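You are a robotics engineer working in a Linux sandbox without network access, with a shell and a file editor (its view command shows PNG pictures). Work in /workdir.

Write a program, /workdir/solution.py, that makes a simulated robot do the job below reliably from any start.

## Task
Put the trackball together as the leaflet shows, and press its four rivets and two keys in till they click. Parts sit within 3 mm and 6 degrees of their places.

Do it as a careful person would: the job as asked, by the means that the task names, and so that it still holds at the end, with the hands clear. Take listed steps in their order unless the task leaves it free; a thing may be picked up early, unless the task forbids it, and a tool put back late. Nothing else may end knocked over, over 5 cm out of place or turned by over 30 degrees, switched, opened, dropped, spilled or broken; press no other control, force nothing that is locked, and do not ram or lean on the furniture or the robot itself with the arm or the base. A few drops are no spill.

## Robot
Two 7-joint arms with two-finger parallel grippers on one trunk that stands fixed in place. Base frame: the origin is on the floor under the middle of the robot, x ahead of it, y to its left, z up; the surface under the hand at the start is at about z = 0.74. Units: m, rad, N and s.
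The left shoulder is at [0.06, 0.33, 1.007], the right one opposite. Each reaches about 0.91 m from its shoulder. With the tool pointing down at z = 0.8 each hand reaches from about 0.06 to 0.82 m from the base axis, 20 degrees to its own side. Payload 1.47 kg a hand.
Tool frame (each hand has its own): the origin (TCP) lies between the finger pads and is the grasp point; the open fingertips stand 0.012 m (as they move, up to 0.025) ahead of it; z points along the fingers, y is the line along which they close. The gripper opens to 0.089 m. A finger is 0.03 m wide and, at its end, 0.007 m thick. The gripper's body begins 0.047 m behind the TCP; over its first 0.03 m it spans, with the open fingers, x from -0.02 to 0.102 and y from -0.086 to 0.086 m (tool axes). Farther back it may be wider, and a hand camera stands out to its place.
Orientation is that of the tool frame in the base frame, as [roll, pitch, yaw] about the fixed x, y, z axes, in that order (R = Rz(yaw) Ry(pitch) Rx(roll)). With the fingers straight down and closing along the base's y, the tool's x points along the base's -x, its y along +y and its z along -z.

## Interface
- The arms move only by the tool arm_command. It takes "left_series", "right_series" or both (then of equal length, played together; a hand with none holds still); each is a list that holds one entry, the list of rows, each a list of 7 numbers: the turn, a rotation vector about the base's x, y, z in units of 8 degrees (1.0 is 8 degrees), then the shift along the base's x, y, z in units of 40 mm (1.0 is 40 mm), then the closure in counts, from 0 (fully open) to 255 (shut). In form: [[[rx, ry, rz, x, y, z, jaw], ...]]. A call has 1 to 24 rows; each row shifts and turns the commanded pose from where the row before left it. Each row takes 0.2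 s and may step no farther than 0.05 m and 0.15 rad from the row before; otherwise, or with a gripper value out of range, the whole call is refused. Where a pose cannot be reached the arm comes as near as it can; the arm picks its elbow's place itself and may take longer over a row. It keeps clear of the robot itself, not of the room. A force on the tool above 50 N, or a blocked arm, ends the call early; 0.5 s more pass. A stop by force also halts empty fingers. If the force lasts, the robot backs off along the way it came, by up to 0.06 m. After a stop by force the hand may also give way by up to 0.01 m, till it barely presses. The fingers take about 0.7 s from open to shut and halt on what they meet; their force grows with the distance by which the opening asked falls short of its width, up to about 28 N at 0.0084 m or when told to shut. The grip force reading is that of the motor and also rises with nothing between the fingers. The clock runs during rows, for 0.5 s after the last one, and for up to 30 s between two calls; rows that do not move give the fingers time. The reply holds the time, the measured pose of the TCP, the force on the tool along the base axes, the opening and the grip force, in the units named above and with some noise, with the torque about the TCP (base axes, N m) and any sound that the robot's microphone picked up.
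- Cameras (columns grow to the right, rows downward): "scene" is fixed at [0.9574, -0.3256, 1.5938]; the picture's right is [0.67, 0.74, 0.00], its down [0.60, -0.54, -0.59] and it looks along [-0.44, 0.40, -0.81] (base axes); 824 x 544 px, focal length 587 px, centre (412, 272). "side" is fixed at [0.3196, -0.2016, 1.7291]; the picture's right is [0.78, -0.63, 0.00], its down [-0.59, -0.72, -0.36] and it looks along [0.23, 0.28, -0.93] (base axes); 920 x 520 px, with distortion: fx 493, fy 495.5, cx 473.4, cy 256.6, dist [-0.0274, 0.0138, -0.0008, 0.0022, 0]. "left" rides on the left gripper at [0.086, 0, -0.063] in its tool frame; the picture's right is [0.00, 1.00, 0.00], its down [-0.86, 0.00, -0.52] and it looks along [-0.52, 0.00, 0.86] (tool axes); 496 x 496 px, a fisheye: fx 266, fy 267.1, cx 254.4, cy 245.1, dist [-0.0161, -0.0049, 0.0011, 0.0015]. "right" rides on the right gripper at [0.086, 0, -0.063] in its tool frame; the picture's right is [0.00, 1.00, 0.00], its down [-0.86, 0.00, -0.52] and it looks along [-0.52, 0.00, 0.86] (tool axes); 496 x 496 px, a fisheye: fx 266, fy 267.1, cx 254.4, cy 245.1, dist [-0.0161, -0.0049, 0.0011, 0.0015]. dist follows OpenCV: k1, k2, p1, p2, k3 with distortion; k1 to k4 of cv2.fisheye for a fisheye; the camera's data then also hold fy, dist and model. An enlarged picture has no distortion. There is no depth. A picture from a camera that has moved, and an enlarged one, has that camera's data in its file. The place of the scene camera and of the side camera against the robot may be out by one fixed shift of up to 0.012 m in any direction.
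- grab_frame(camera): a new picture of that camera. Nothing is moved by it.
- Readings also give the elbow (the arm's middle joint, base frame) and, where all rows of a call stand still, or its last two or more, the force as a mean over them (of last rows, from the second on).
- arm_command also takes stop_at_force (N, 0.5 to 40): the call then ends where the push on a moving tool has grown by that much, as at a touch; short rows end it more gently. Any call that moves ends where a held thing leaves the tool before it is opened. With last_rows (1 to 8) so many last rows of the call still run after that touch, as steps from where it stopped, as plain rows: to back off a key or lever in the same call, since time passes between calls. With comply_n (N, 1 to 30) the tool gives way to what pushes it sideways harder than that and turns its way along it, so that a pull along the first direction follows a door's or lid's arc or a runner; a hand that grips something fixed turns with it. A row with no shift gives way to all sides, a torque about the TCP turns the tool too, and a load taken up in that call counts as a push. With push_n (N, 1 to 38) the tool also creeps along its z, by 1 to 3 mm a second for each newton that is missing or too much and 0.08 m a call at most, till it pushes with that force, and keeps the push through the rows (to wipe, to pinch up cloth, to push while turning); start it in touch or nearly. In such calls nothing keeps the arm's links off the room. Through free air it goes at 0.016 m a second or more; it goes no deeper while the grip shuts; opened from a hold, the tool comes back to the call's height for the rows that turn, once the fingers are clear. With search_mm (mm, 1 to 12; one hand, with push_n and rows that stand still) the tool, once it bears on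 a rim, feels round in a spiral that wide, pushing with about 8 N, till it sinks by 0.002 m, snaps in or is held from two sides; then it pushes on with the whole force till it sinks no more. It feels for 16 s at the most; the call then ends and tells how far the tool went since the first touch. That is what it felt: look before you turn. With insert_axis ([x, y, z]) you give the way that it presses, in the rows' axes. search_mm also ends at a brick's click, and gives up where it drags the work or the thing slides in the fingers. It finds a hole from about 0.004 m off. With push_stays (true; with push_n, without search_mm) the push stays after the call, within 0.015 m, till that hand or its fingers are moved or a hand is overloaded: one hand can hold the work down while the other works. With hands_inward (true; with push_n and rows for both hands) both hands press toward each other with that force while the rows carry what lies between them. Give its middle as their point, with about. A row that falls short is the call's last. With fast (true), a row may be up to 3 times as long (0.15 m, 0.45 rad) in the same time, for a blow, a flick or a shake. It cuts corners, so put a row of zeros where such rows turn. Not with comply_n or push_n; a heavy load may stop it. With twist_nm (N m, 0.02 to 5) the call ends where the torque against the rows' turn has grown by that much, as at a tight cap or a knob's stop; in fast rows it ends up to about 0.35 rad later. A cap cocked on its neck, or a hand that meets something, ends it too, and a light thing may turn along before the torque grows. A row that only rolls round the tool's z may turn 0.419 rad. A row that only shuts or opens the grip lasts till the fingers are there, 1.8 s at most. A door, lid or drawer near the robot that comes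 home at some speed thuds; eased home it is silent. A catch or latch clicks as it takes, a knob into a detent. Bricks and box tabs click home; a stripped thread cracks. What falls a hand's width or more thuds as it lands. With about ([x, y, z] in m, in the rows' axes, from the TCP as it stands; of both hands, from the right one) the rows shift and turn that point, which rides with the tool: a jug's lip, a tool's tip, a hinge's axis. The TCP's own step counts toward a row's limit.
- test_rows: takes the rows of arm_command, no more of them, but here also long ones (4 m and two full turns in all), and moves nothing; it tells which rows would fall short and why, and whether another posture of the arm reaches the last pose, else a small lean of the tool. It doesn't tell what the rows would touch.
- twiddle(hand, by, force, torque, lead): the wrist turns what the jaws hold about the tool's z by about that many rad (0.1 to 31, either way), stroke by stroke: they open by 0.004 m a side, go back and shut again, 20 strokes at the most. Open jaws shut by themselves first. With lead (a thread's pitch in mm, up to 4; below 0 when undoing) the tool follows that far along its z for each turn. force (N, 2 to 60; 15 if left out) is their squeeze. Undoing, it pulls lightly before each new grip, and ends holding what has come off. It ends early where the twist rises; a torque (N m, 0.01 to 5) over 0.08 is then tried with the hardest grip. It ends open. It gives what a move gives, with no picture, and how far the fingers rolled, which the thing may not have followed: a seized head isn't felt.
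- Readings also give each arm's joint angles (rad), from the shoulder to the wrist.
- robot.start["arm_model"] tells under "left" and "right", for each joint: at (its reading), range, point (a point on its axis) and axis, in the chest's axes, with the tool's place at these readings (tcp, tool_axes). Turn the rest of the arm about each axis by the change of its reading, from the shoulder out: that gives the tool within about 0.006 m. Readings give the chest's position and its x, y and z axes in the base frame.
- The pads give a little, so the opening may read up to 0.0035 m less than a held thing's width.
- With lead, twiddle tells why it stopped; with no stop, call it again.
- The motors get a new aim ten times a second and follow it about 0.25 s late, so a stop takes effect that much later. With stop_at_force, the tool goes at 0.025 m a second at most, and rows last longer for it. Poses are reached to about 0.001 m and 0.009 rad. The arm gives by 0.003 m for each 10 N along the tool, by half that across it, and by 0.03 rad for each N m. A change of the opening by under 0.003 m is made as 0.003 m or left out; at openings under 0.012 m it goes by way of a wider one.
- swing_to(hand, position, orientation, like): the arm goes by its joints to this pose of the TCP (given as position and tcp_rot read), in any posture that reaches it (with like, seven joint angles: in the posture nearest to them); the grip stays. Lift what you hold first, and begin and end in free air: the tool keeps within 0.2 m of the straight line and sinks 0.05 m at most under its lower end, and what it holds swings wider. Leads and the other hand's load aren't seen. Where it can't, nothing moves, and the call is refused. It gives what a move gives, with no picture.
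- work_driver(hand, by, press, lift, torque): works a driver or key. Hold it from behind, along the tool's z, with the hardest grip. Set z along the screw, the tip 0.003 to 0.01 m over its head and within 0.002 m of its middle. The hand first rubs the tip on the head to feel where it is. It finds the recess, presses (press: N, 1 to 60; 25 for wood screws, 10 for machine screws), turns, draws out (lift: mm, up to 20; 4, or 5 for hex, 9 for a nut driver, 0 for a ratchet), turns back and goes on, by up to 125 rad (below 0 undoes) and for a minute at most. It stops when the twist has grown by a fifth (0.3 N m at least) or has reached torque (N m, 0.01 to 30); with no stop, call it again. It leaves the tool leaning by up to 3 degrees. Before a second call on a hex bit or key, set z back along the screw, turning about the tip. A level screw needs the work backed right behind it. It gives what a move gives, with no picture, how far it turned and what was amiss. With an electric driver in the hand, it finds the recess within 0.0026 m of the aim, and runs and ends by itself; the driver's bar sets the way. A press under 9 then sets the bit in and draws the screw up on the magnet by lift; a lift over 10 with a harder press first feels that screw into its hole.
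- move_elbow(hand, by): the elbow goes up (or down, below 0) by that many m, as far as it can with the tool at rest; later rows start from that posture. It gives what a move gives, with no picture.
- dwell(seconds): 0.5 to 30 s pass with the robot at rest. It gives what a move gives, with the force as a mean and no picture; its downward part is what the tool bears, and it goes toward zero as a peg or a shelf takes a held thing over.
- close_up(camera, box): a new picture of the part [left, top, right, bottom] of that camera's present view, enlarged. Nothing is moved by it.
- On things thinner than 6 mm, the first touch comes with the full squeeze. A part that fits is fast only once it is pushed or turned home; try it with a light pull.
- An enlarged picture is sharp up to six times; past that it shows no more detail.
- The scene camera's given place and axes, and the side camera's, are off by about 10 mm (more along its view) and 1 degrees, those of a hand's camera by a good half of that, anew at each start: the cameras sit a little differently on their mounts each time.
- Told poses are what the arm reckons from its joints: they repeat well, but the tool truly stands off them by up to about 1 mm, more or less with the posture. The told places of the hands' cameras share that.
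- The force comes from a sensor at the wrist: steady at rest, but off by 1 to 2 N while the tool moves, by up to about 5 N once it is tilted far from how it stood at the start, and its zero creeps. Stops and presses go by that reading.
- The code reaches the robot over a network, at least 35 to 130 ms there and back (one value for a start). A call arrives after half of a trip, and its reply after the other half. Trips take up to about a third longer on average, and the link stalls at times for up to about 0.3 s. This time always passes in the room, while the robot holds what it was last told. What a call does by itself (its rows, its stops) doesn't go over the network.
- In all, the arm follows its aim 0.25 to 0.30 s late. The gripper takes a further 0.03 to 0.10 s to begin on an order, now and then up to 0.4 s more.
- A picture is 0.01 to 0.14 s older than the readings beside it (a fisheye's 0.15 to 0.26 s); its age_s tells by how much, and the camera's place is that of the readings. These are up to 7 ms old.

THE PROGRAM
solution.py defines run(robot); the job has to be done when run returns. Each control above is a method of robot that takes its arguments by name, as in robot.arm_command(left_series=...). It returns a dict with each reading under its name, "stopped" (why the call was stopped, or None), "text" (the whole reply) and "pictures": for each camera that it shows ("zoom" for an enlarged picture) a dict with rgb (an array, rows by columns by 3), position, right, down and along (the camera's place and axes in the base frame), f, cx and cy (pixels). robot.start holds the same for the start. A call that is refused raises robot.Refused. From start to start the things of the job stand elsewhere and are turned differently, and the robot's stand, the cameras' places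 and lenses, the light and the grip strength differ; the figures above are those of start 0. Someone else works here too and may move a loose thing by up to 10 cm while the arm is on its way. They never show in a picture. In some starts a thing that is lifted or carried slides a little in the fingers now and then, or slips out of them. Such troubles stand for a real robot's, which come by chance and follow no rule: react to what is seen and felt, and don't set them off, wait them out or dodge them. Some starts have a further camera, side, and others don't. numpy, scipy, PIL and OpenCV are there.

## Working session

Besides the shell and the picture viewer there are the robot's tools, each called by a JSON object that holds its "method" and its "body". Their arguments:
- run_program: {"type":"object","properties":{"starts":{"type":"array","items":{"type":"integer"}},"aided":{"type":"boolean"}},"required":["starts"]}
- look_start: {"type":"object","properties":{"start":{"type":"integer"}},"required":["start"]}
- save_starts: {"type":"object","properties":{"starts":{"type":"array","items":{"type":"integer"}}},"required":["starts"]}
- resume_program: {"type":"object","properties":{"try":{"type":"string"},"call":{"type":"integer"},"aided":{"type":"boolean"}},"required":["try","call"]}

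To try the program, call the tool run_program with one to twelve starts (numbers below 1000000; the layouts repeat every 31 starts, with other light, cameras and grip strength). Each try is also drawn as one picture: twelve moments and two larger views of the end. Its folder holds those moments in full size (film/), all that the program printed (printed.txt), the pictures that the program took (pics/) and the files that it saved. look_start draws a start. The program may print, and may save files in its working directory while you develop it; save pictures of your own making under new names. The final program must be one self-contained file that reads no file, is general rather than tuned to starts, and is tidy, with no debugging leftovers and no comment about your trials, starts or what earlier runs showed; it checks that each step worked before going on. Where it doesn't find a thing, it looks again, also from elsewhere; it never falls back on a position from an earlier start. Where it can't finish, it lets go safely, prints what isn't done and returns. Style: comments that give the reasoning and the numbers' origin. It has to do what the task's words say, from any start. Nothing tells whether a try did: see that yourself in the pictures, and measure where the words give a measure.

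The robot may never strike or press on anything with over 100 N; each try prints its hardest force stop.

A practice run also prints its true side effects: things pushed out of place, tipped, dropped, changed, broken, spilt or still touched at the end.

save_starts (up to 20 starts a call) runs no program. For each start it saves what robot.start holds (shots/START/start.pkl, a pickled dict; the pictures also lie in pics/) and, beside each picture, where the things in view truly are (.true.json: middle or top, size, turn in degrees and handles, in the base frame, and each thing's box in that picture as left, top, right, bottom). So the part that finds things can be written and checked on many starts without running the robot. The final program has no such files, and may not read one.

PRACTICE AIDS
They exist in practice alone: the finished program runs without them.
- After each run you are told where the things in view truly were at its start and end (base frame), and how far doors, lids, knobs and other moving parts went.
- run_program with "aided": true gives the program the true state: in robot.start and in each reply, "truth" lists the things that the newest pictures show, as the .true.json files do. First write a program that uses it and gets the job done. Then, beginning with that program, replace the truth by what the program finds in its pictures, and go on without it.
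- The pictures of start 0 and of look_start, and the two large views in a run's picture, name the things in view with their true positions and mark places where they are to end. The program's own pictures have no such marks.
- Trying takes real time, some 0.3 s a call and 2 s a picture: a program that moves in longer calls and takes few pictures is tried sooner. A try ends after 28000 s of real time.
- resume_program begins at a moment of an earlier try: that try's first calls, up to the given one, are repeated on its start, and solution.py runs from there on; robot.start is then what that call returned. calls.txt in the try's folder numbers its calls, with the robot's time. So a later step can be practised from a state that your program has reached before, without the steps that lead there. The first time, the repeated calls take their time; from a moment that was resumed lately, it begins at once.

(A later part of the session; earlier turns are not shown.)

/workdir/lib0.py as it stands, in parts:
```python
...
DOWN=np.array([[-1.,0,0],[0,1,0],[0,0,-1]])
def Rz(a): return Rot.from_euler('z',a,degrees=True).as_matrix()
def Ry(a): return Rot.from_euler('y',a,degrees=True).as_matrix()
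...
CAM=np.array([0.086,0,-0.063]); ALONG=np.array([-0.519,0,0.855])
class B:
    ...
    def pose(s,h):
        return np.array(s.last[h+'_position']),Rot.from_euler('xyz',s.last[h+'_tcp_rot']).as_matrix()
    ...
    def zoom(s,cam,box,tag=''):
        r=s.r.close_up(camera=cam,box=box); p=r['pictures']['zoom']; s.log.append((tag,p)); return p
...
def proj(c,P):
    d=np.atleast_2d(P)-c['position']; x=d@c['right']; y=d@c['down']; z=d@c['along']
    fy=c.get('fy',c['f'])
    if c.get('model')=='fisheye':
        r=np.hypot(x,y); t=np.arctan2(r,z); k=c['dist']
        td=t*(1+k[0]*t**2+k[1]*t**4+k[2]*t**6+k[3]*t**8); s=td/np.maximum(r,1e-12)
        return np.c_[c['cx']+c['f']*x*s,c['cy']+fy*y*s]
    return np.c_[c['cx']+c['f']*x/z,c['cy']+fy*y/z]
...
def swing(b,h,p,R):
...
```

View /workdir/v/m0.png

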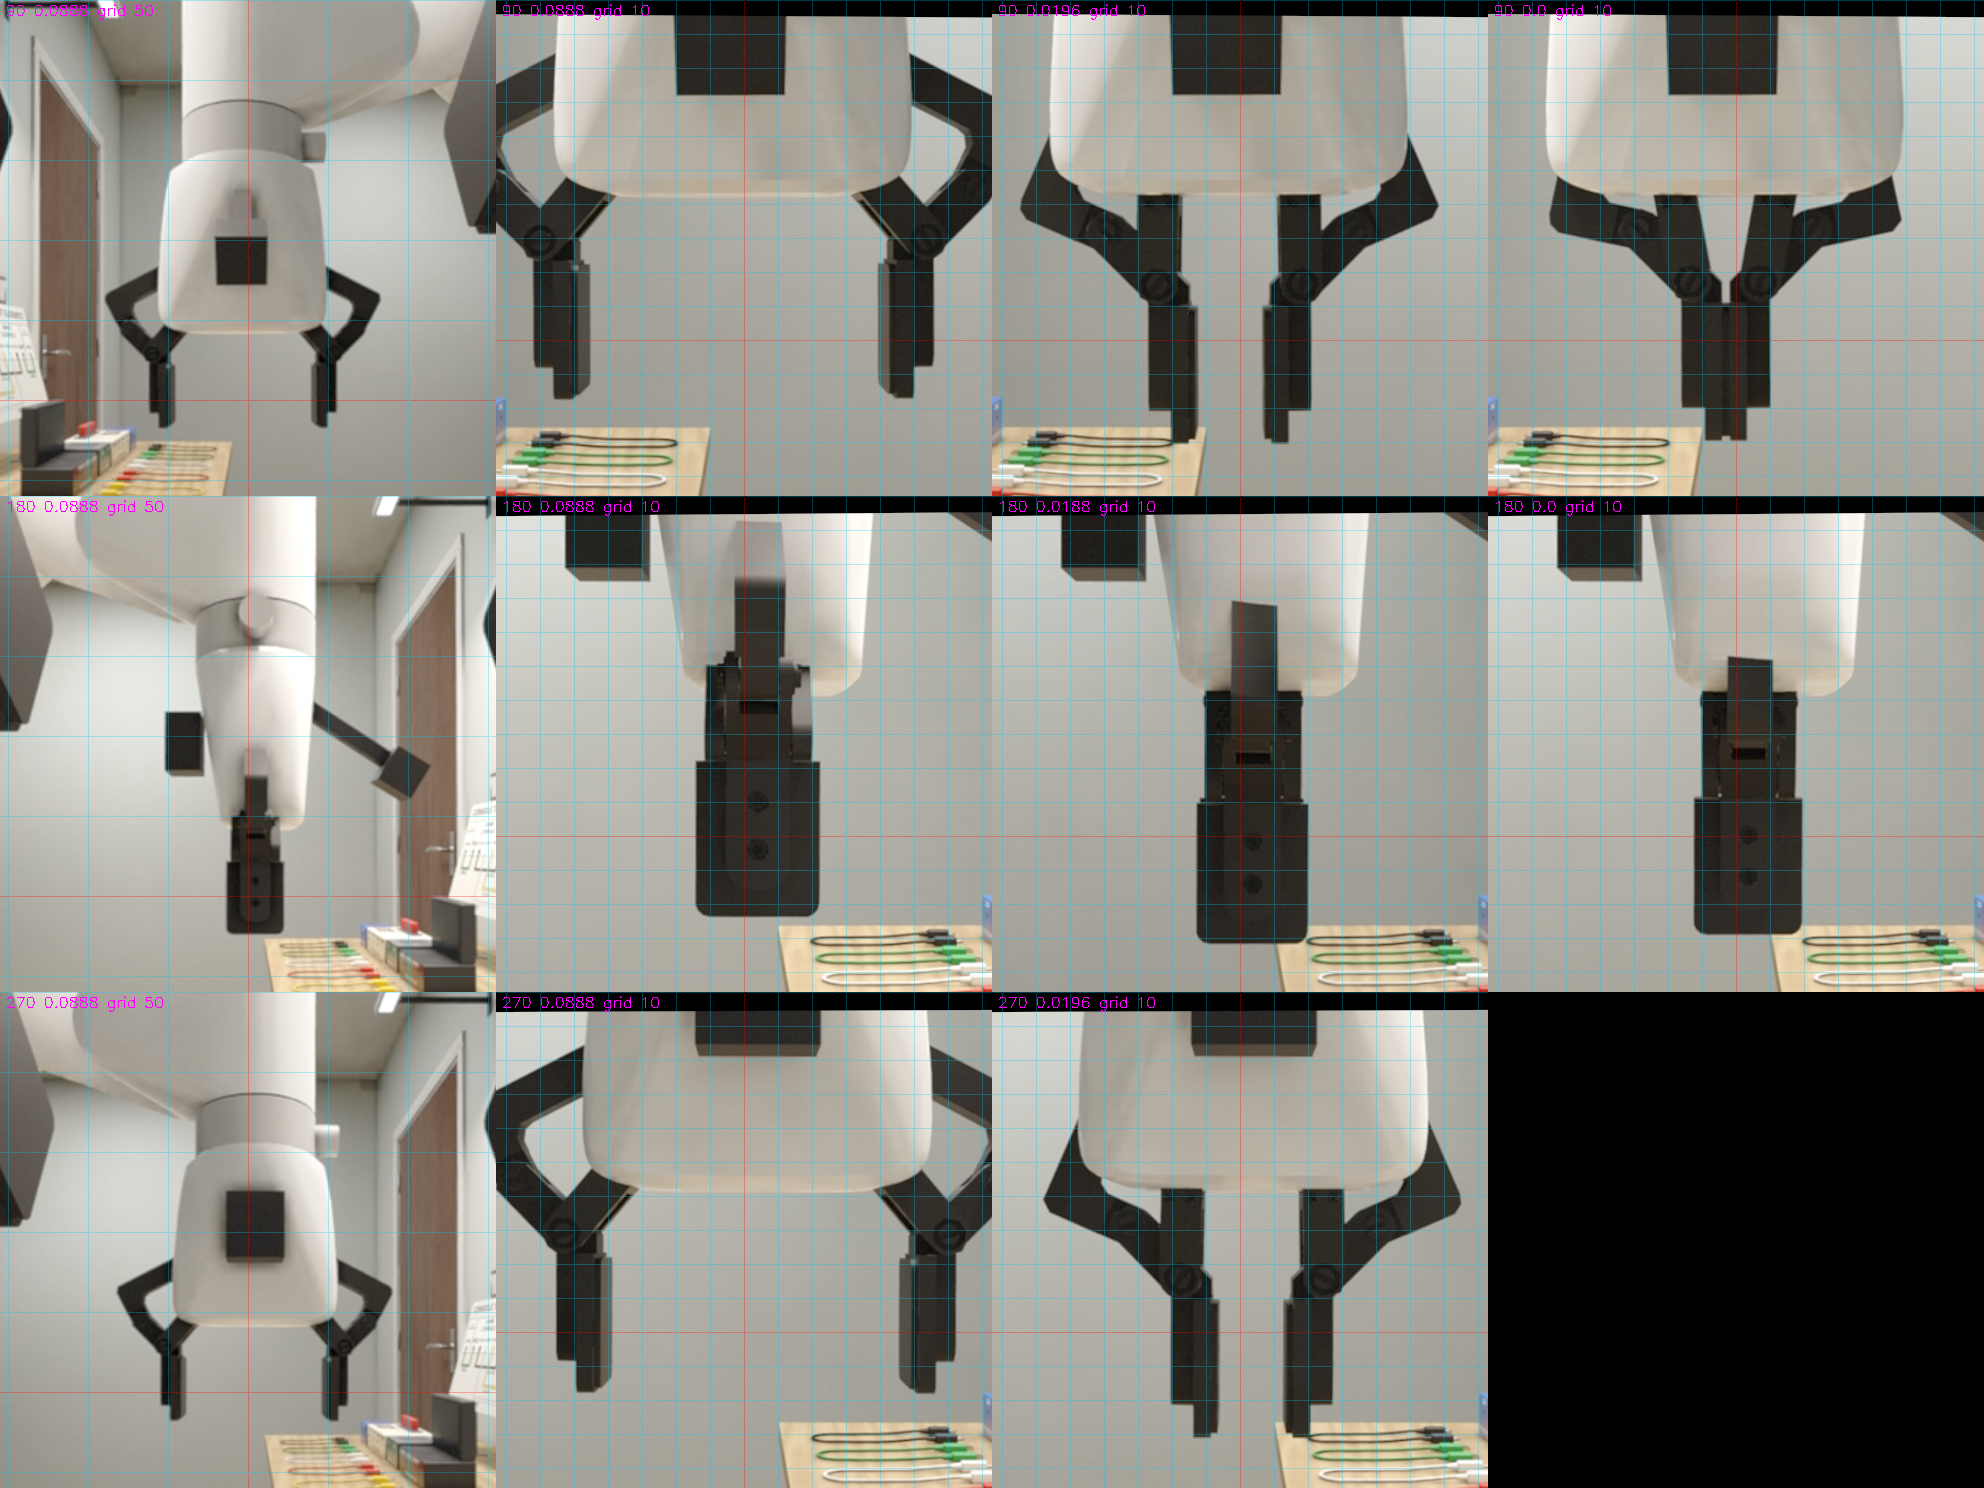

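```bash
cd /workdir; cat >> lib0.py <<'E'
def camnow(b,h):
    c=dict(b.r.start['pictures'][h]); R0=Rot.from_euler('xyz',b.r.start[h+'_tcp_rot']).as_matrix(); p0=np.array(b.r.start[h+'_position'])
    p,R=b.pose(h); M=R@R0.T
    c['position']=p+M@(c['position']-p0)
    for k in ('right','down','along'): c[k]=M@c[k]
    return c
def snap(b,h,pt,rad,tag):
    c=camnow(b,h); u=proj(c,pt)[0]; half=max(41,266*rad/np.linalg.norm(pt-c['position']))
    u=np.clip(u,half,495-half)
    p=b.zoom(h,[int(u[0]-half),int(u[1]-half),int(u[0]+half),int(u[1]+half)],tag); p['tool']=b.pose(h); p['hand']=h; p['pt']=np.array(pt); p['gap']=b.last[h+'_finger_gap']
def toolview(b,h,pt,yaw,lean,off,dist):
    # off: angle of the sight line from the tool's z
    R=Rz(yaw)@Ry(-lean)@DOWN
    d=R@np.array([-np.sin(np.radians(off)),0,np.cos(np.radians(off))])
    return swing(b,h,np.array(pt)-d*dist-R@CAM,R)
E
cat > solution.py <<'E'
import sys; sys.path.insert(0,'/workdir')
from lib0 import *
def run(robot):
    b=B(robot); T=robot.start['truth']
    H=np.array([t['centre'] for t in T if 'housing' in t['name']][0]); H[2]=0.765
    swing(b,'right',np.array([0.3,-0.35,1.05]),Rz(60)@DOWN)
    for yaw,lean,off,dist in ((30,0,3,0.19),(60,15,31,0.24),(120,0,31,0.22),(180,0,3,0.19),(180,15,31,0.24),(240,0,31,0.22),(300,15,31,0.24)):
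        if toolview(b,'left',H,yaw,lean,off,dist):
            snap(b,'left',H,0.105,'housing')
            for dx in (-0.035,0.035):
                for dy in (-0.035,0.035): snap(b,'left',H+[dx,dy,0],0.045,'housing')
    for h in ('left','right'):
      if h=='right': swing(b,'left',np.array([0.3,0.35,1.05]),Rz(60)@DOWN)
      sel=[t for t in T if 'housing' not in t['name'] and (t['centre'][1]>0.0)==(h=='left')]
      for yaw,lean,off in ((30,0,3),(90,15,40),(210,15,40),(320,15,40)):
        done=set()
        for i,t in enumerate(sel):
            if i in done: continue
            c=np.array(t['centre'])
            if toolview(b,h,c,yaw,lean,off,0.2):
                for j,u in enumerate(sel):
                    if j not in done and np.linalg.norm(np.array(u['centre'])-c)<0.09:
                        snap(b,h,np.array(u['centre']),max(u['size'])*0.7,u['name']+str(j)); done.add(j)
    pickle.dump((b.log,T),open('log.pkl','wb'))
E
```

```text
(no output)
```

{"method": "run_program", "body": {"starts": [14], "aided": true}}

```text
start 14: the program ran to its end; ended at 124 s after 132 calls; force stops 0; side effects: none; picture: runs/007_start14/film.png
truly, at the start (base frame, m): encoder roller middle [0.699, 0.076, 0.755], turned -179.0 degrees; encoder roller middle [0.7, 0.206, 0.756], turned 19.0 degrees; idler roller middle [0.443, 0.142, 0.758], turned -64.0 degrees; optical sensor middle [0.681, 0.326, 0.766], turned -29.0 degrees; optical sensor middle [0.397, 0.126, 0.766], turned -47.0 degrees; click switch middle [0.379, 0.282, 0.746], turned -89.0 degrees; click switch middle [0.426, 0.012, 0.76], turned 66.0 degrees; yellow ball middle [0.566, 0.216, 0.779], turned -179.0 degrees; trackball cover middle [0.605, -0.079, 0.766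], turned -173.0 degrees; push rivet middle [0.466, -0.117, 0.757], turned 103.0 degrees; push rivet middle [0.452, -0.262, 0.745], turned 127.0 degrees; push rivet middle [0.453, -0.215, 0.757], turned -87.0 degrees; push rivet middle [0.443, -0.043, 0.757], turned -50.0 degrees; click key middle [0.481, -0.018, 0.76], turned -86.0 degrees; click key middle [0.436, -0.167, 0.76], turned 15.0 degrees; trackball housing middle [0.57, 0.09, 0.777], turned -90.0 degrees
truly, at the end (base frame, m): encoder roller middle [0.699, 0.076, 0.755], turned -179.0 degrees; encoder roller middle [0.7, 0.206, 0.756], turned 19.0 degrees; idler roller middle [0.443, 0.142, 0.758], turned -64.0 degrees; optical sensor middle [0.681, 0.326, 0.766], turned -29.0 degrees; optical sensor middle [0.397, 0.126, 0.766], turned -47.0 degrees; click switch middle [0.379, 0.282, 0.746], turned -89.0 degrees; click switch middle [0.426, 0.012, 0.76], turned 66.0 degrees; yellow ball middle [0.566, 0.216, 0.779], turned -179.0 degrees; trackball cover middle [0.605, -0.079, 0.766], turned -173.0 degrees; push rivet middle [0.466, -0.117, 0.757], turned 103.0 degrees; push rivet middle [0.452, -0.262, 0.745], turned 127.0 degrees; push rivet middle [0.453, -0.215, 0.757], turned -87.0 degrees; push rivet middle [0.443, -0.043, 0.757], turned -50.0 degrees; click key middle [0.481, -0.018, 0.76], turned -86.0 degrees; click key middle [0.436, -0.167, 0.76], turned 15.0 degrees; trackball kit board middle [0.545, 0.09, 0.752], turned -90.0 degrees
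.37662446 0.053431   0.8361204 ] 0.003483722225775853
swing [0.07 0.03 0.06 2.43 0.31 0.48 2.31] [0.04, 0.033, 0.089, 2.429, 0.297, 0.478, 2.323] [ 0.0004 -0.0007 -0.0003] 77.4 None 2.44
swing [ 0.   -0.84 -0.06  2.47 -0.04  1.5  -2.13] [-0.009, -0.836, -0.051, 2.473, -0.035, 1.503, -2.136] [0.0006 0.0002 0.    ] 83.2 None 7.87
swing [ 0.54  0.82 -0.18  1.04  0.13  1.29  3.  ] [0.536, 0.819, -0.169, 1.042, 0.129, 1.288, 3.0] [ 0.0004  0.0006 -0.0008] 86.0 None 4.92
no ik [ 0.53141333 -0.0792336   0.89372591] 0.0021069137995490413
swing [ 0.5   0.11 -0.27  2.17  0.04  0.86  2.82] [0.499, 0.108, -0.276, 2.178, 0.038, 0.857, 2.819] [-0.0002 -0.0005 -0.0003] 88.2 None 3.37
swing [ 0.35  0.36  0.31  1.8  -0.13  0.99 -2.95] [0.298, 0.37, 0.372, 1.806, -0.159, 0.995, -2.93] [ 0.0002 -0.0005 -0.    ] 95.5 None 8.06
no ik [ 0.50141333 -0.1292336   0.89672591] 0.007138715354657851
swing [-0.    0.47  0.29  1.84  0.18  0.79  1.7 ] [0.047, 0.466, 0.23, 1.838, 0.216, 0.796, 1.67] [ 0.0006 -0.0002 -0.0005] 101.7 None 6.77
swing [0.06 0.07 0.21 2.42 0.41 0.63 1.51] [-0.009, 0.065, 0.274, 2.421, 0.414, 0.628, 1.499] [-0.0004  0.0001 -0.0002] 103.4 None 2.31
swing [-0.06  0.02 -0.03  2.49  0.41  0.7   1.15] [-0.192, 0.023, 0.096, 2.491, 0.419, 0.695, 1.143] [-0.0001 -0.0005 -0.0005] 104.7 None 1.55
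swing [0.32 0.19 0.15 2.25 0.37 0.61 1.74] [0.309, 0.192, 0.157, 2.257, 0.358, 0.607, 1.749] [ 0.0001 -0.0008  0.0001] 107.1 None 2.55
no ik [ 0.66081983 -0.04677241  0.8421204 ] 0.00942393729132674
swing [ 0.34  0.53  0.18  1.68 -0.1   1.2   0.03] [0.337, 0.532, 0.188, 1.684, -0.106, 1.197, 0.042] [-0.0002  0.0002  0.0007] 110.7 None 3.31
swing [ 0.17  0.35  0.08  2.   -0.11  1.05 -0.2 ] [0.147, 0.351, 0.113, 2.0, -0.124, 1.049, -0.188] [ 0.0008  0.001  -0.0002] 112.8 None 2.1
swing [ 0.47  0.77  0.21  1.3  -0.12  1.35  0.16] [0.473, 0.763, 0.211, 1.3, -0.117, 1.353, 0.161] [-0.0001 -0.0009  0.0002] 115.3 None 3.79
swing [ 0.45  0.46  0.18  1.83 -0.46  0.84 -1.53] [0.422, 0.463, 0.213, 1.831, -0.471, 0.843, -1.52] [ 0.0001  0.0005 -0.0001] 118.8 None 4.24
swing [ 0.44  0.1   0.26  2.37 -0.46  0.69 -1.38] [0.438, 0.094, 0.271, 2.374, -0.457, 0.682, -1.379] [-0.0003 -0.0004  0.0002] 120.5 None 2.26
swing [ 0.26 -0.15  0.12  2.72 -0.47  0.49 -1.66] [0.274, -0.145, 0.11, 2.717, -0.469, 0.49, -1.658] [-0.      0.0011 -0.0003] 122.6 None 2.35
swing [ 0.57  0.33  0.3   2.04 -0.49  0.84 -1.25] [0.543, 0.342, 0.33, 2.026, -0.499, 0.857, -1.243] [ 0.0005  0.0019 -0.    ] 124.3 None 1.94
```

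```bash
cd /workdir; python3 - <<'E'
from lib0 import *
import cv2
L,T=pickle.load(open('runs/007_start14/log.pkl','rb'))
def sheet(items,out,cols,sz):
    ims=[]
    for i in items:
        t,c=L[i]; im=cv2.resize(c['rgb'],(sz,sz),interpolation=cv2.INTER_AREA); cv2.putText(im,f'{i} {t}',(3,14),0,.45,(255,0,255)); ims.append(im)
    while len(ims)%cols: ims.append(ims[0]*0)
    cv2.imwrite(out,np.vstack([np.hstack(ims[i:i+cols]) for i in range(0,len(ims),cols)])[...,::-1])
ix=lambda *ks:sorted([i for i,(t,c) in enumerate(L) if any(k in t for k in ks)],key=lambda i:L[i][0])
print([(i,t) for i,(t,c) in enumerate(L)])
sheet(ix('roller'),'v/m0.png',4,400)
sheet(ix('sensor','switch'),'v/m1.png',4,400)
sheet(ix('rivet','key'),'v/m2.png',5,320)
E
```

```text
[(0, 'housing'), (1, 'housing'), (2, 'housing'), (3, 'housing'), (4, 'housing'), (5, 'housing'), (6, 'housing'), (7, 'housing'), (8, 'housing'), (9, 'housing'), (10, 'housing'), (11, 'housing'), (12, 'housing'), (13, 'housing'), (14, 'housing'), (15, 'housing'), (16, 'housing'), (17, 'housing'), (18, 'housing'), (19, 'housing'), (20, 'housing'), (21, 'housing'), (22, 'housing'), (23, 'housing'), (24, 'housing'), (25, 'housing'), (26, 'housing'), (27, 'housing'), (28, 'housing'), (29, 'housing'), (30, 'housing'), (31, 'housing'), (32, 'housing'), (33, 'housing'), (34, 'housing'), (35, 'encoder roller1'), (36, 'idler roller2'), (37, 'optical sensor4'), (38, 'optical sensor3'), (39, 'click switch5'), (40, 'click switch6'), (41, 'yellow ball7'), (42, 'encoder roller1'), (43, 'idler roller2'), (44, 'optical sensor4'), (45, 'optical sensor3'), (46, 'click switch5'), (47, 'click switch6'), (48, 'yellow ball7'), (49, 'idler roller2'), (50, 'optical sensor4'), (51, 'click switch5'), (52, 'click switch6'), (53, 'yellow ball7'), (54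, 'encoder roller0'), (55, 'encoder roller1'), (56, 'idler roller2'), (57, 'optical sensor4'), (58, 'optical sensor3'), (59, 'click switch5'), (60, 'yellow ball7'), (61, 'trackball cover0'), (62, 'push rivet2'), (63, 'push rivet3'), (64, 'push rivet1'), (65, 'push rivet4'), (66, 'click key5'), (67, 'trackball cover0'), (68, 'push rivet1'), (69, 'push rivet4'), (70, 'click key6'), (71, 'push rivet2'), (72, 'push rivet3'), (73, 'click key5'), (74, 'push rivet1'), (75, 'push rivet4'), (76, 'click key6'), (77, 'push rivet2'), (78, 'push rivet3'), (79, 'click key5'), (80, 'trackball cover0'), (81, 'push rivet1'), (82, 'push rivet4'), (83, 'click key6'), (84, 'push rivet2'), (85, 'push rivet3'), (86, 'click key5')]
```

View /workdir/v/m0.png

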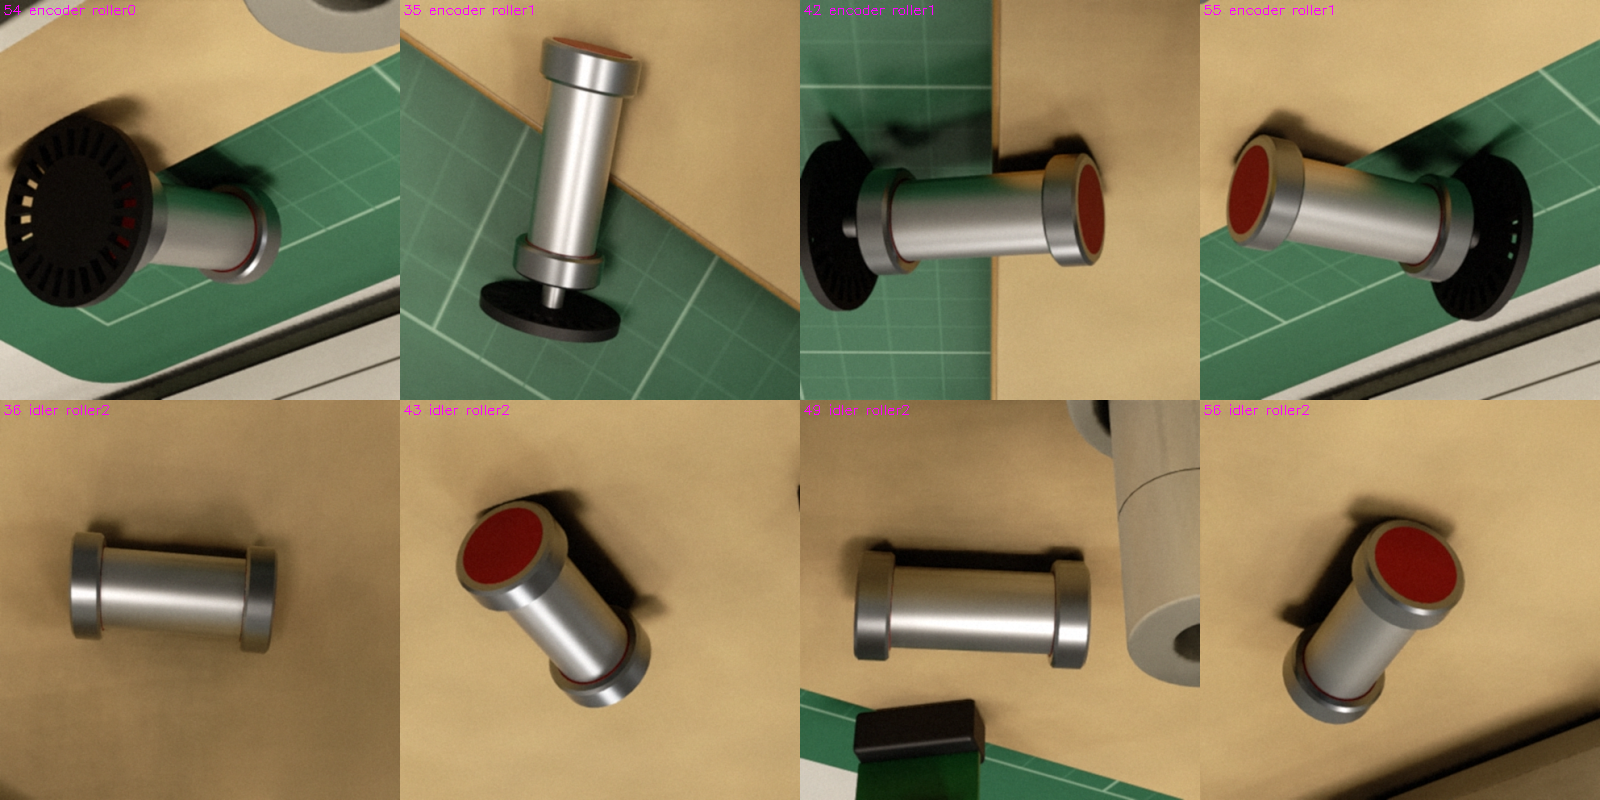

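View /workdir/v/m1.png

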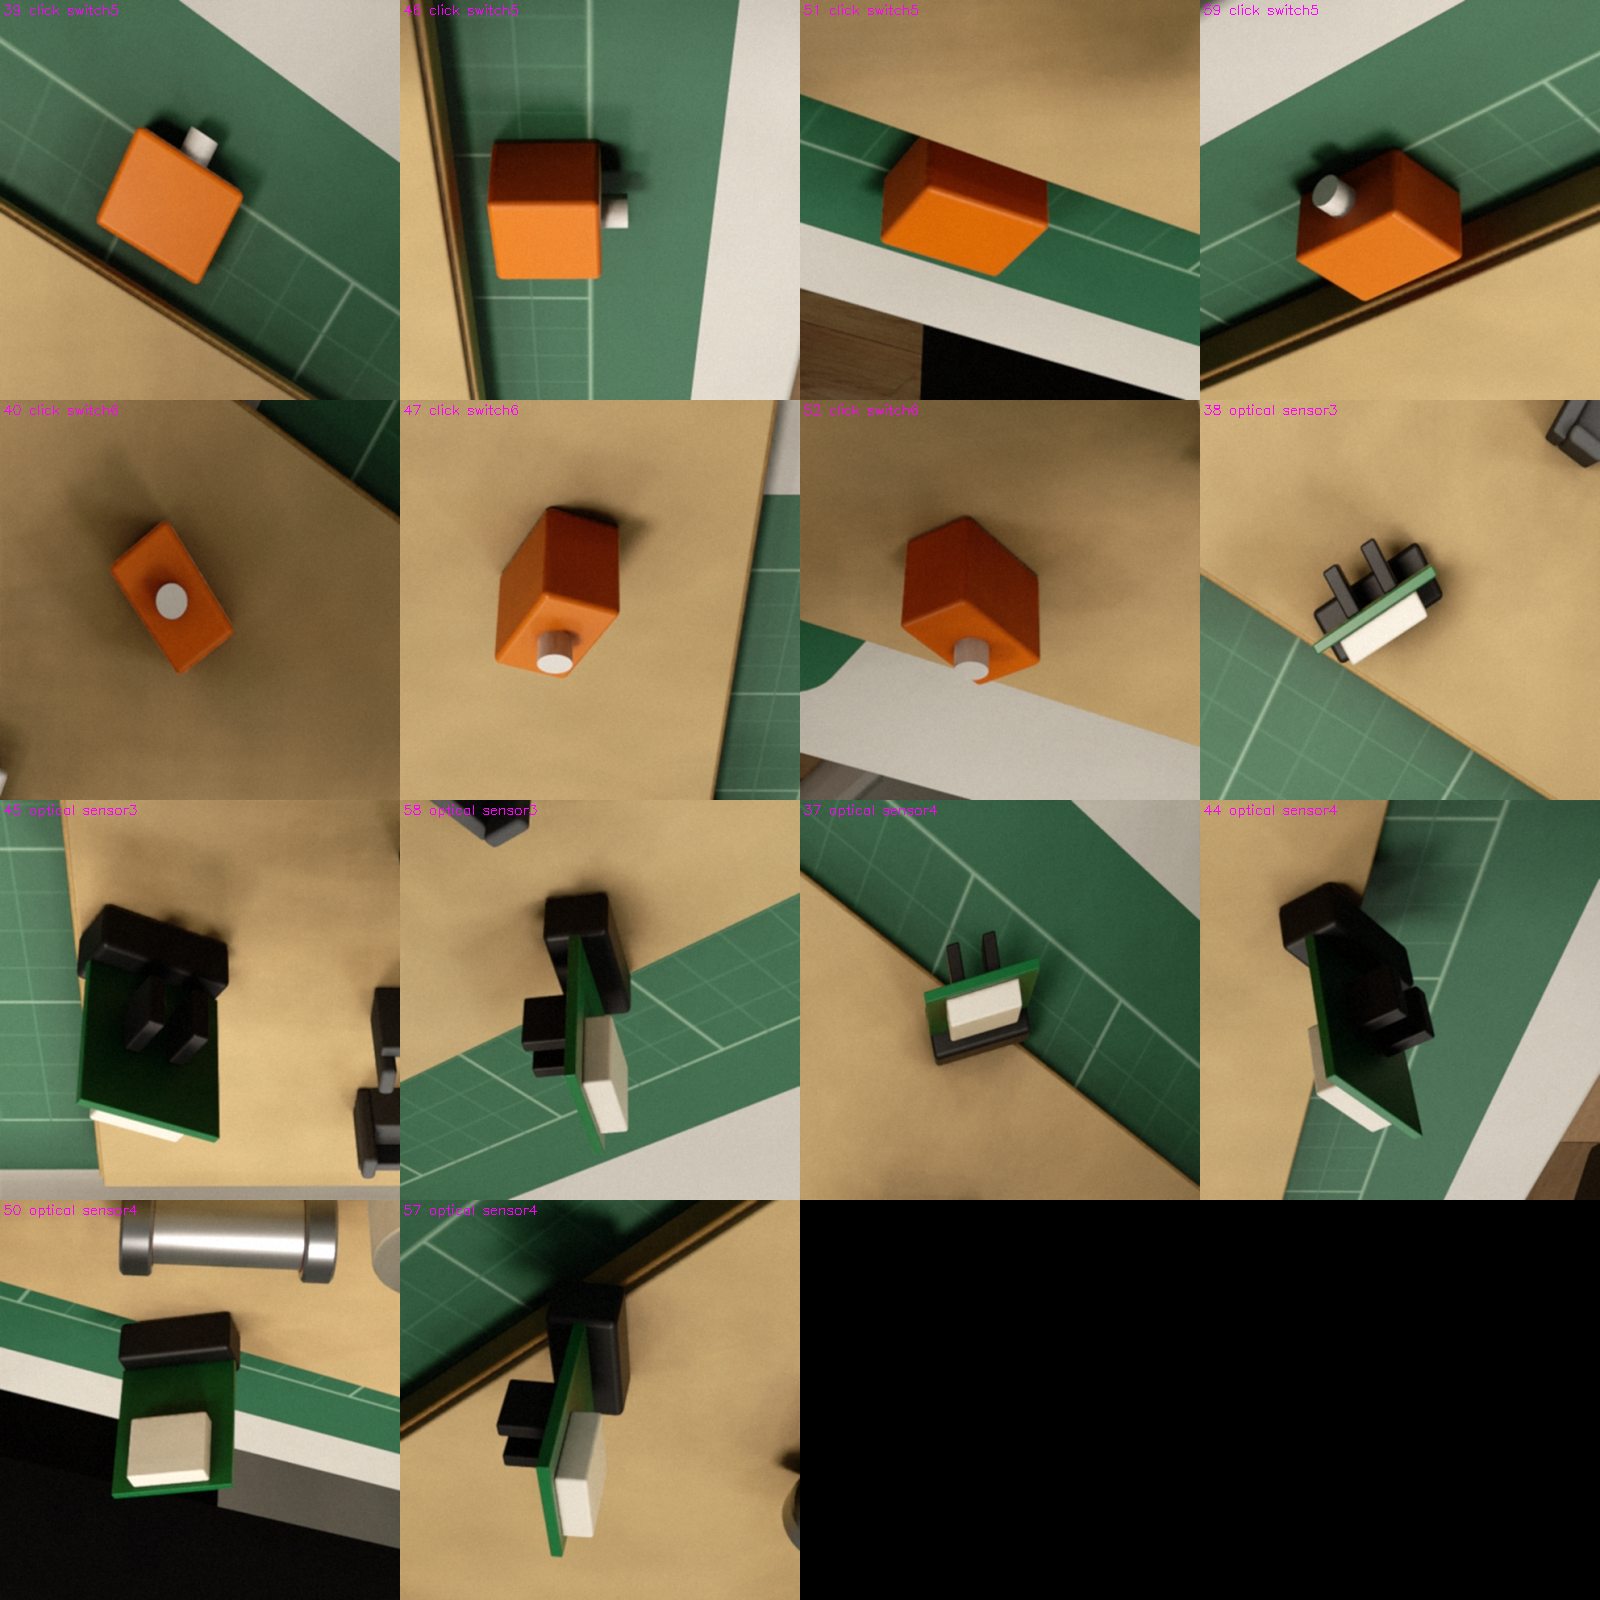

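View /workdir/v/m2.png

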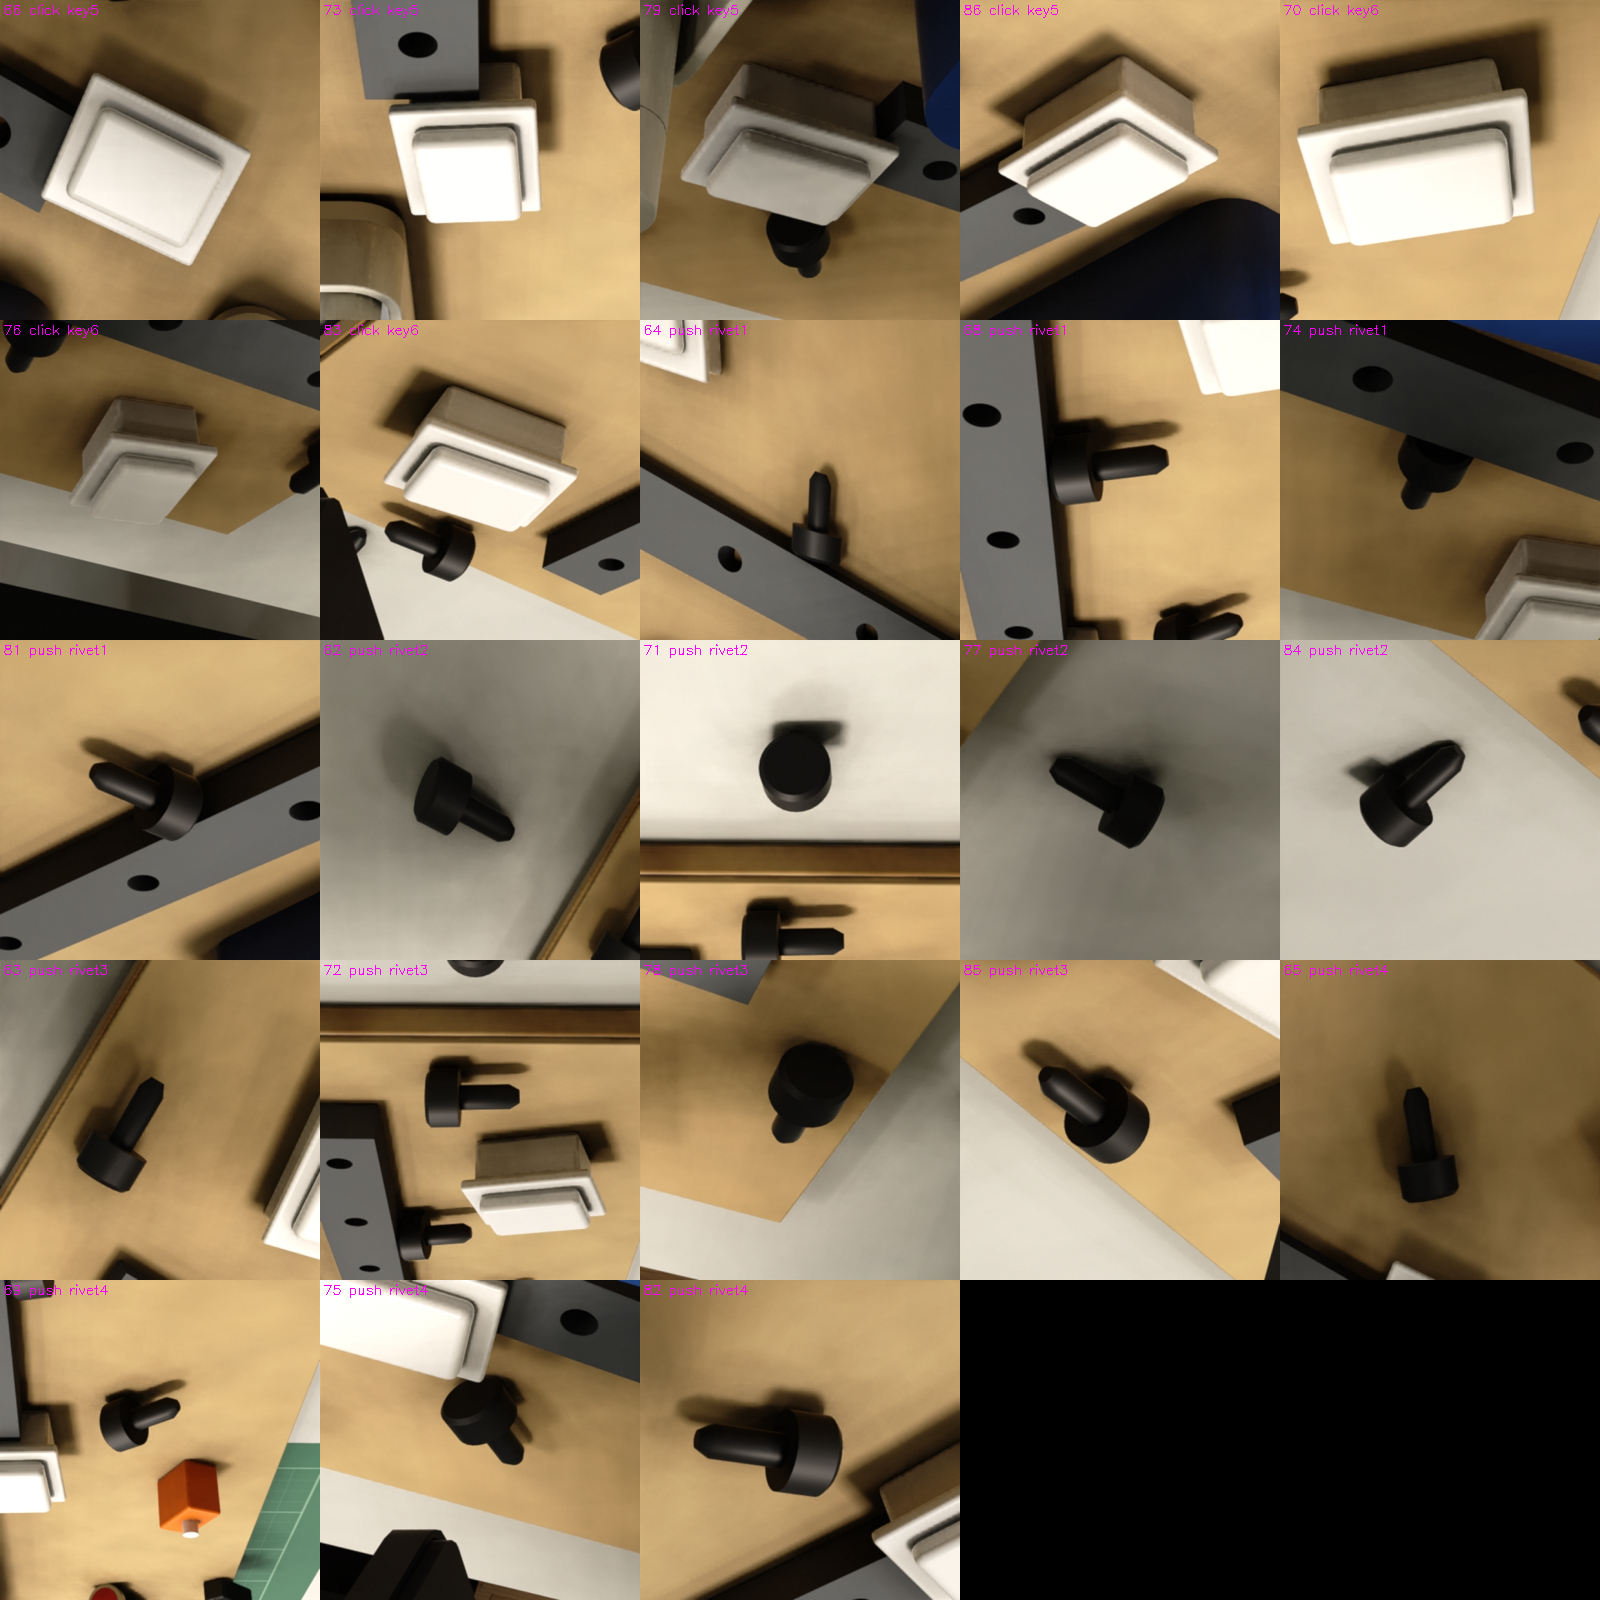

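```bash
cd /workdir; cat > cal0.py <<'E'
from lib0 import *
import cv2
from scipy.optimize import least_squares
L,T=pickle.load(open('runs/007_start14/log.pkl','rb'))
def ortho(c,cen,z,half,res):
    n=int(2*half/res); g=(np.arange(n)-(n-1)/2)*res
    Y,X=np.meshgrid(-g,-g)   # picture up = +x, left = +y
    uv=proj(c,np.c_[X.ravel()+cen[0],Y.ravel()+cen[1],np.full(n*n,z)]).reshape(n,n,2).astype('f4')
    return cv2.remap(c['rgb'],uv[...,0]-PO,uv[...,1]-PO,cv2.INTER_CUBIC)
PO=0.5
def corr(c,x):
    p,R=c['tool']; c=dict(c); M=Rot.from_rotvec(R@x[3:6]).as_matrix()
    c['position']=c['position']+R@x[:3]
    for k in ('right','down','along'): c[k]=M@c[k]
    return c
def holes(c):
    g=cv2.GaussianBlur(c['rgb'].astype('f4').mean(2),(0,0),.8); out=[]
    for sx in (-1,1):
        for sy in (-1,1):
            P=np.array([.57+sx*.06,.09+sy*.062,.804]); u=proj(c,P)[0]; s=c['f']/((P-c['position'])@c['along'])/1000
            best=None
            r=int(14*s); x0,y0=max(0,int(u[0]-r)),max(0,int(u[1]-r)); w=g[y0:max(0,int(u[1]+r)),x0:max(0,int(u[0]+r))]
            if w.size<100: continue
            th=np.percentile(w,97)*.72
            cs,hi=cv2.findContours((w>th).astype('u1'),cv2.RETR_CCOMP,cv2.CHAIN_APPROX_NONE)
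            for k,cc in enumerate(cs):
                if hi[0][k][3]>=0 and len(cc)>12:
                    e=cv2.fitEllipse(cc); a=cv2.contourArea(cc)
                    if 4<max(e[1])/s<10 and abs(a/(np.pi/4*e[1][0]*e[1][1])-1)<.04: out.append((sx,sy,e[0][0]+x0+.5,e[0][1]+y0+.5,s))
    return out
if __name__=='__main__':
    obs=[(i,)+o for i in range(35) for o in holes(L[i][1])]
    def res(x):
        r=[]
        for i,sx,sy,u,v,s in obs:
            P=np.array([x[6],x[7],x[8]])+Rz(x[9])@[sx*x[10],sy*x[11],0]
            r+=list((proj(corr(L[i][1],x),P)[0]-[u,v])/s)
        return np.array(r)
    o=least_squares(res,np.r_[np.zeros(6),.57,.09,.804,0,.06,.062],loss='soft_l1',f_scale=.3,x_scale=.001)
    np.set_printoptions(precision=5,suppress=True,linewidth=150)
    print(len(obs),o.x); 
    for ob,r in zip(obs,res(o.x).reshape(-1,2)): print(ob[:3],r.round(2),end='; ')
    np.save('cal14.npy',o.x)
    print({k:v for k,v in L[0][1].items() if k!='rgb'})
E
python3 cal0.py
```

```text
24 [-0.00467  0.0047   0.00594 -0.00001  0.0012  -0.00353  0.56989  0.08903  0.80663 -0.41685  0.06122  0.06308]
(0, 1, 1) [-0.35  1.08]; (5, -1, -1) [0.19 0.4 ]; (5, -1, 1) [0.24 0.36]; (5, 1, 1) [-0.35  1.05]; (6, -1, -1) [0.25 0.51]; (7, -1, 1) [0.03 0.52]; (10, -1, -1) [-0.03  0.07]; (10, -1, 1) [-0.19  0.5 ]; (10, 1, -1) [-0.52  0.  ]; (13, 1, -1) [ 0.3  -0.34]; (15, -1, -1) [ 0.6  -0.17]; (15, -1, 1) [ 0.17 -0.24]; (17, -1, 1) [-0.14  0.08]; (20, -1, -1) [ 0.44 -0.12]; (20, -1, 1) [1.32 0.13]; (20, 1, -1) [ 0.27 -0.27]; (25, -1, -1) [ 0.42 -0.97]; (25, 1, -1) [-0.5  -1.34]; (25, 1, 1) [-0.1   0.01]; (29, 1, 1) [-0.05  0.95]; (30, -1, 1) [-0.01 -0.13]; (30, 1, -1) [-0.27 -1.51]; (30, 1, 1) [-1.09 -1.23]; (32, -1, 1) [-0.49 -0.4 ]; {'position': array([0.5609, 0.0852, 0.956 ]), 'right':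 array([-0.4983,  0.867 , -0.001 ]), 'down': array([0.7424, 0.4273, 0.5159]), 'along': array([ 0.4478,  0.2563, -0.8567]), 'f': 250.5, 'cx': 248.8, 'cy': 430.3, 'age_s': 0.231, 'tool': (array([0.6358, 0.1278, 0.8919]), array([[-0.86602, -0.5    , -0.00239],
       [-0.49999,  0.86603, -0.00185],
       [ 0.003  , -0.00041, -1.     ]])), 'hand': 'left', 'pt': array([0.57 , 0.09 , 0.765]), 'gap': 0.0888}
```

```bash
cd /workdir; python3 - <<'E'
from cal0 import *
x=np.load('cal14.npy')
def mosaic(ids,z,res=0.0002):
    im=ortho(corr(L[ids[0]][1],x),x[6:8],z,.085,res)
    for i in ids[1:]:
        o=ortho(corr(L[i][1],x),x[6:8],z,.085,res); m=cv2.erode((o.sum(2)>0).astype('u1'),np.ones((7,7)))>0; im[m]=o[m]
    ov=im.copy(); n=len(im)
    for k in range(-80,81,10):
        a=int(round(n/2+k/1000/res)); col=(255,0,0) if k==0 else (0,160,255)
        cv2.line(ov,(a,0),(a,n),col); cv2.line(ov,(0,a),(n,a),col)
        cv2.putText(im,str(-k),(a-10,12),0,.4,(255,0,255)); cv2.putText(im,str(-k),(0,a+4),0,.4,(255,0,255))
    return cv2.addWeighted(im,.75,ov,.25,0)
cv2.imwrite('v/m0.png',np.hstack([mosaic(range(0,5),.767),mosaic(range(15,20),.767)])[...,::-1])
cv2.imwrite('v/m1.png',np.vstack([np.hstack([L[i][1]['rgb'] for i in r]) for r in ((21,22,23),(24,31,34))])[...,::-1])
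E
```

```text
(no output)
```

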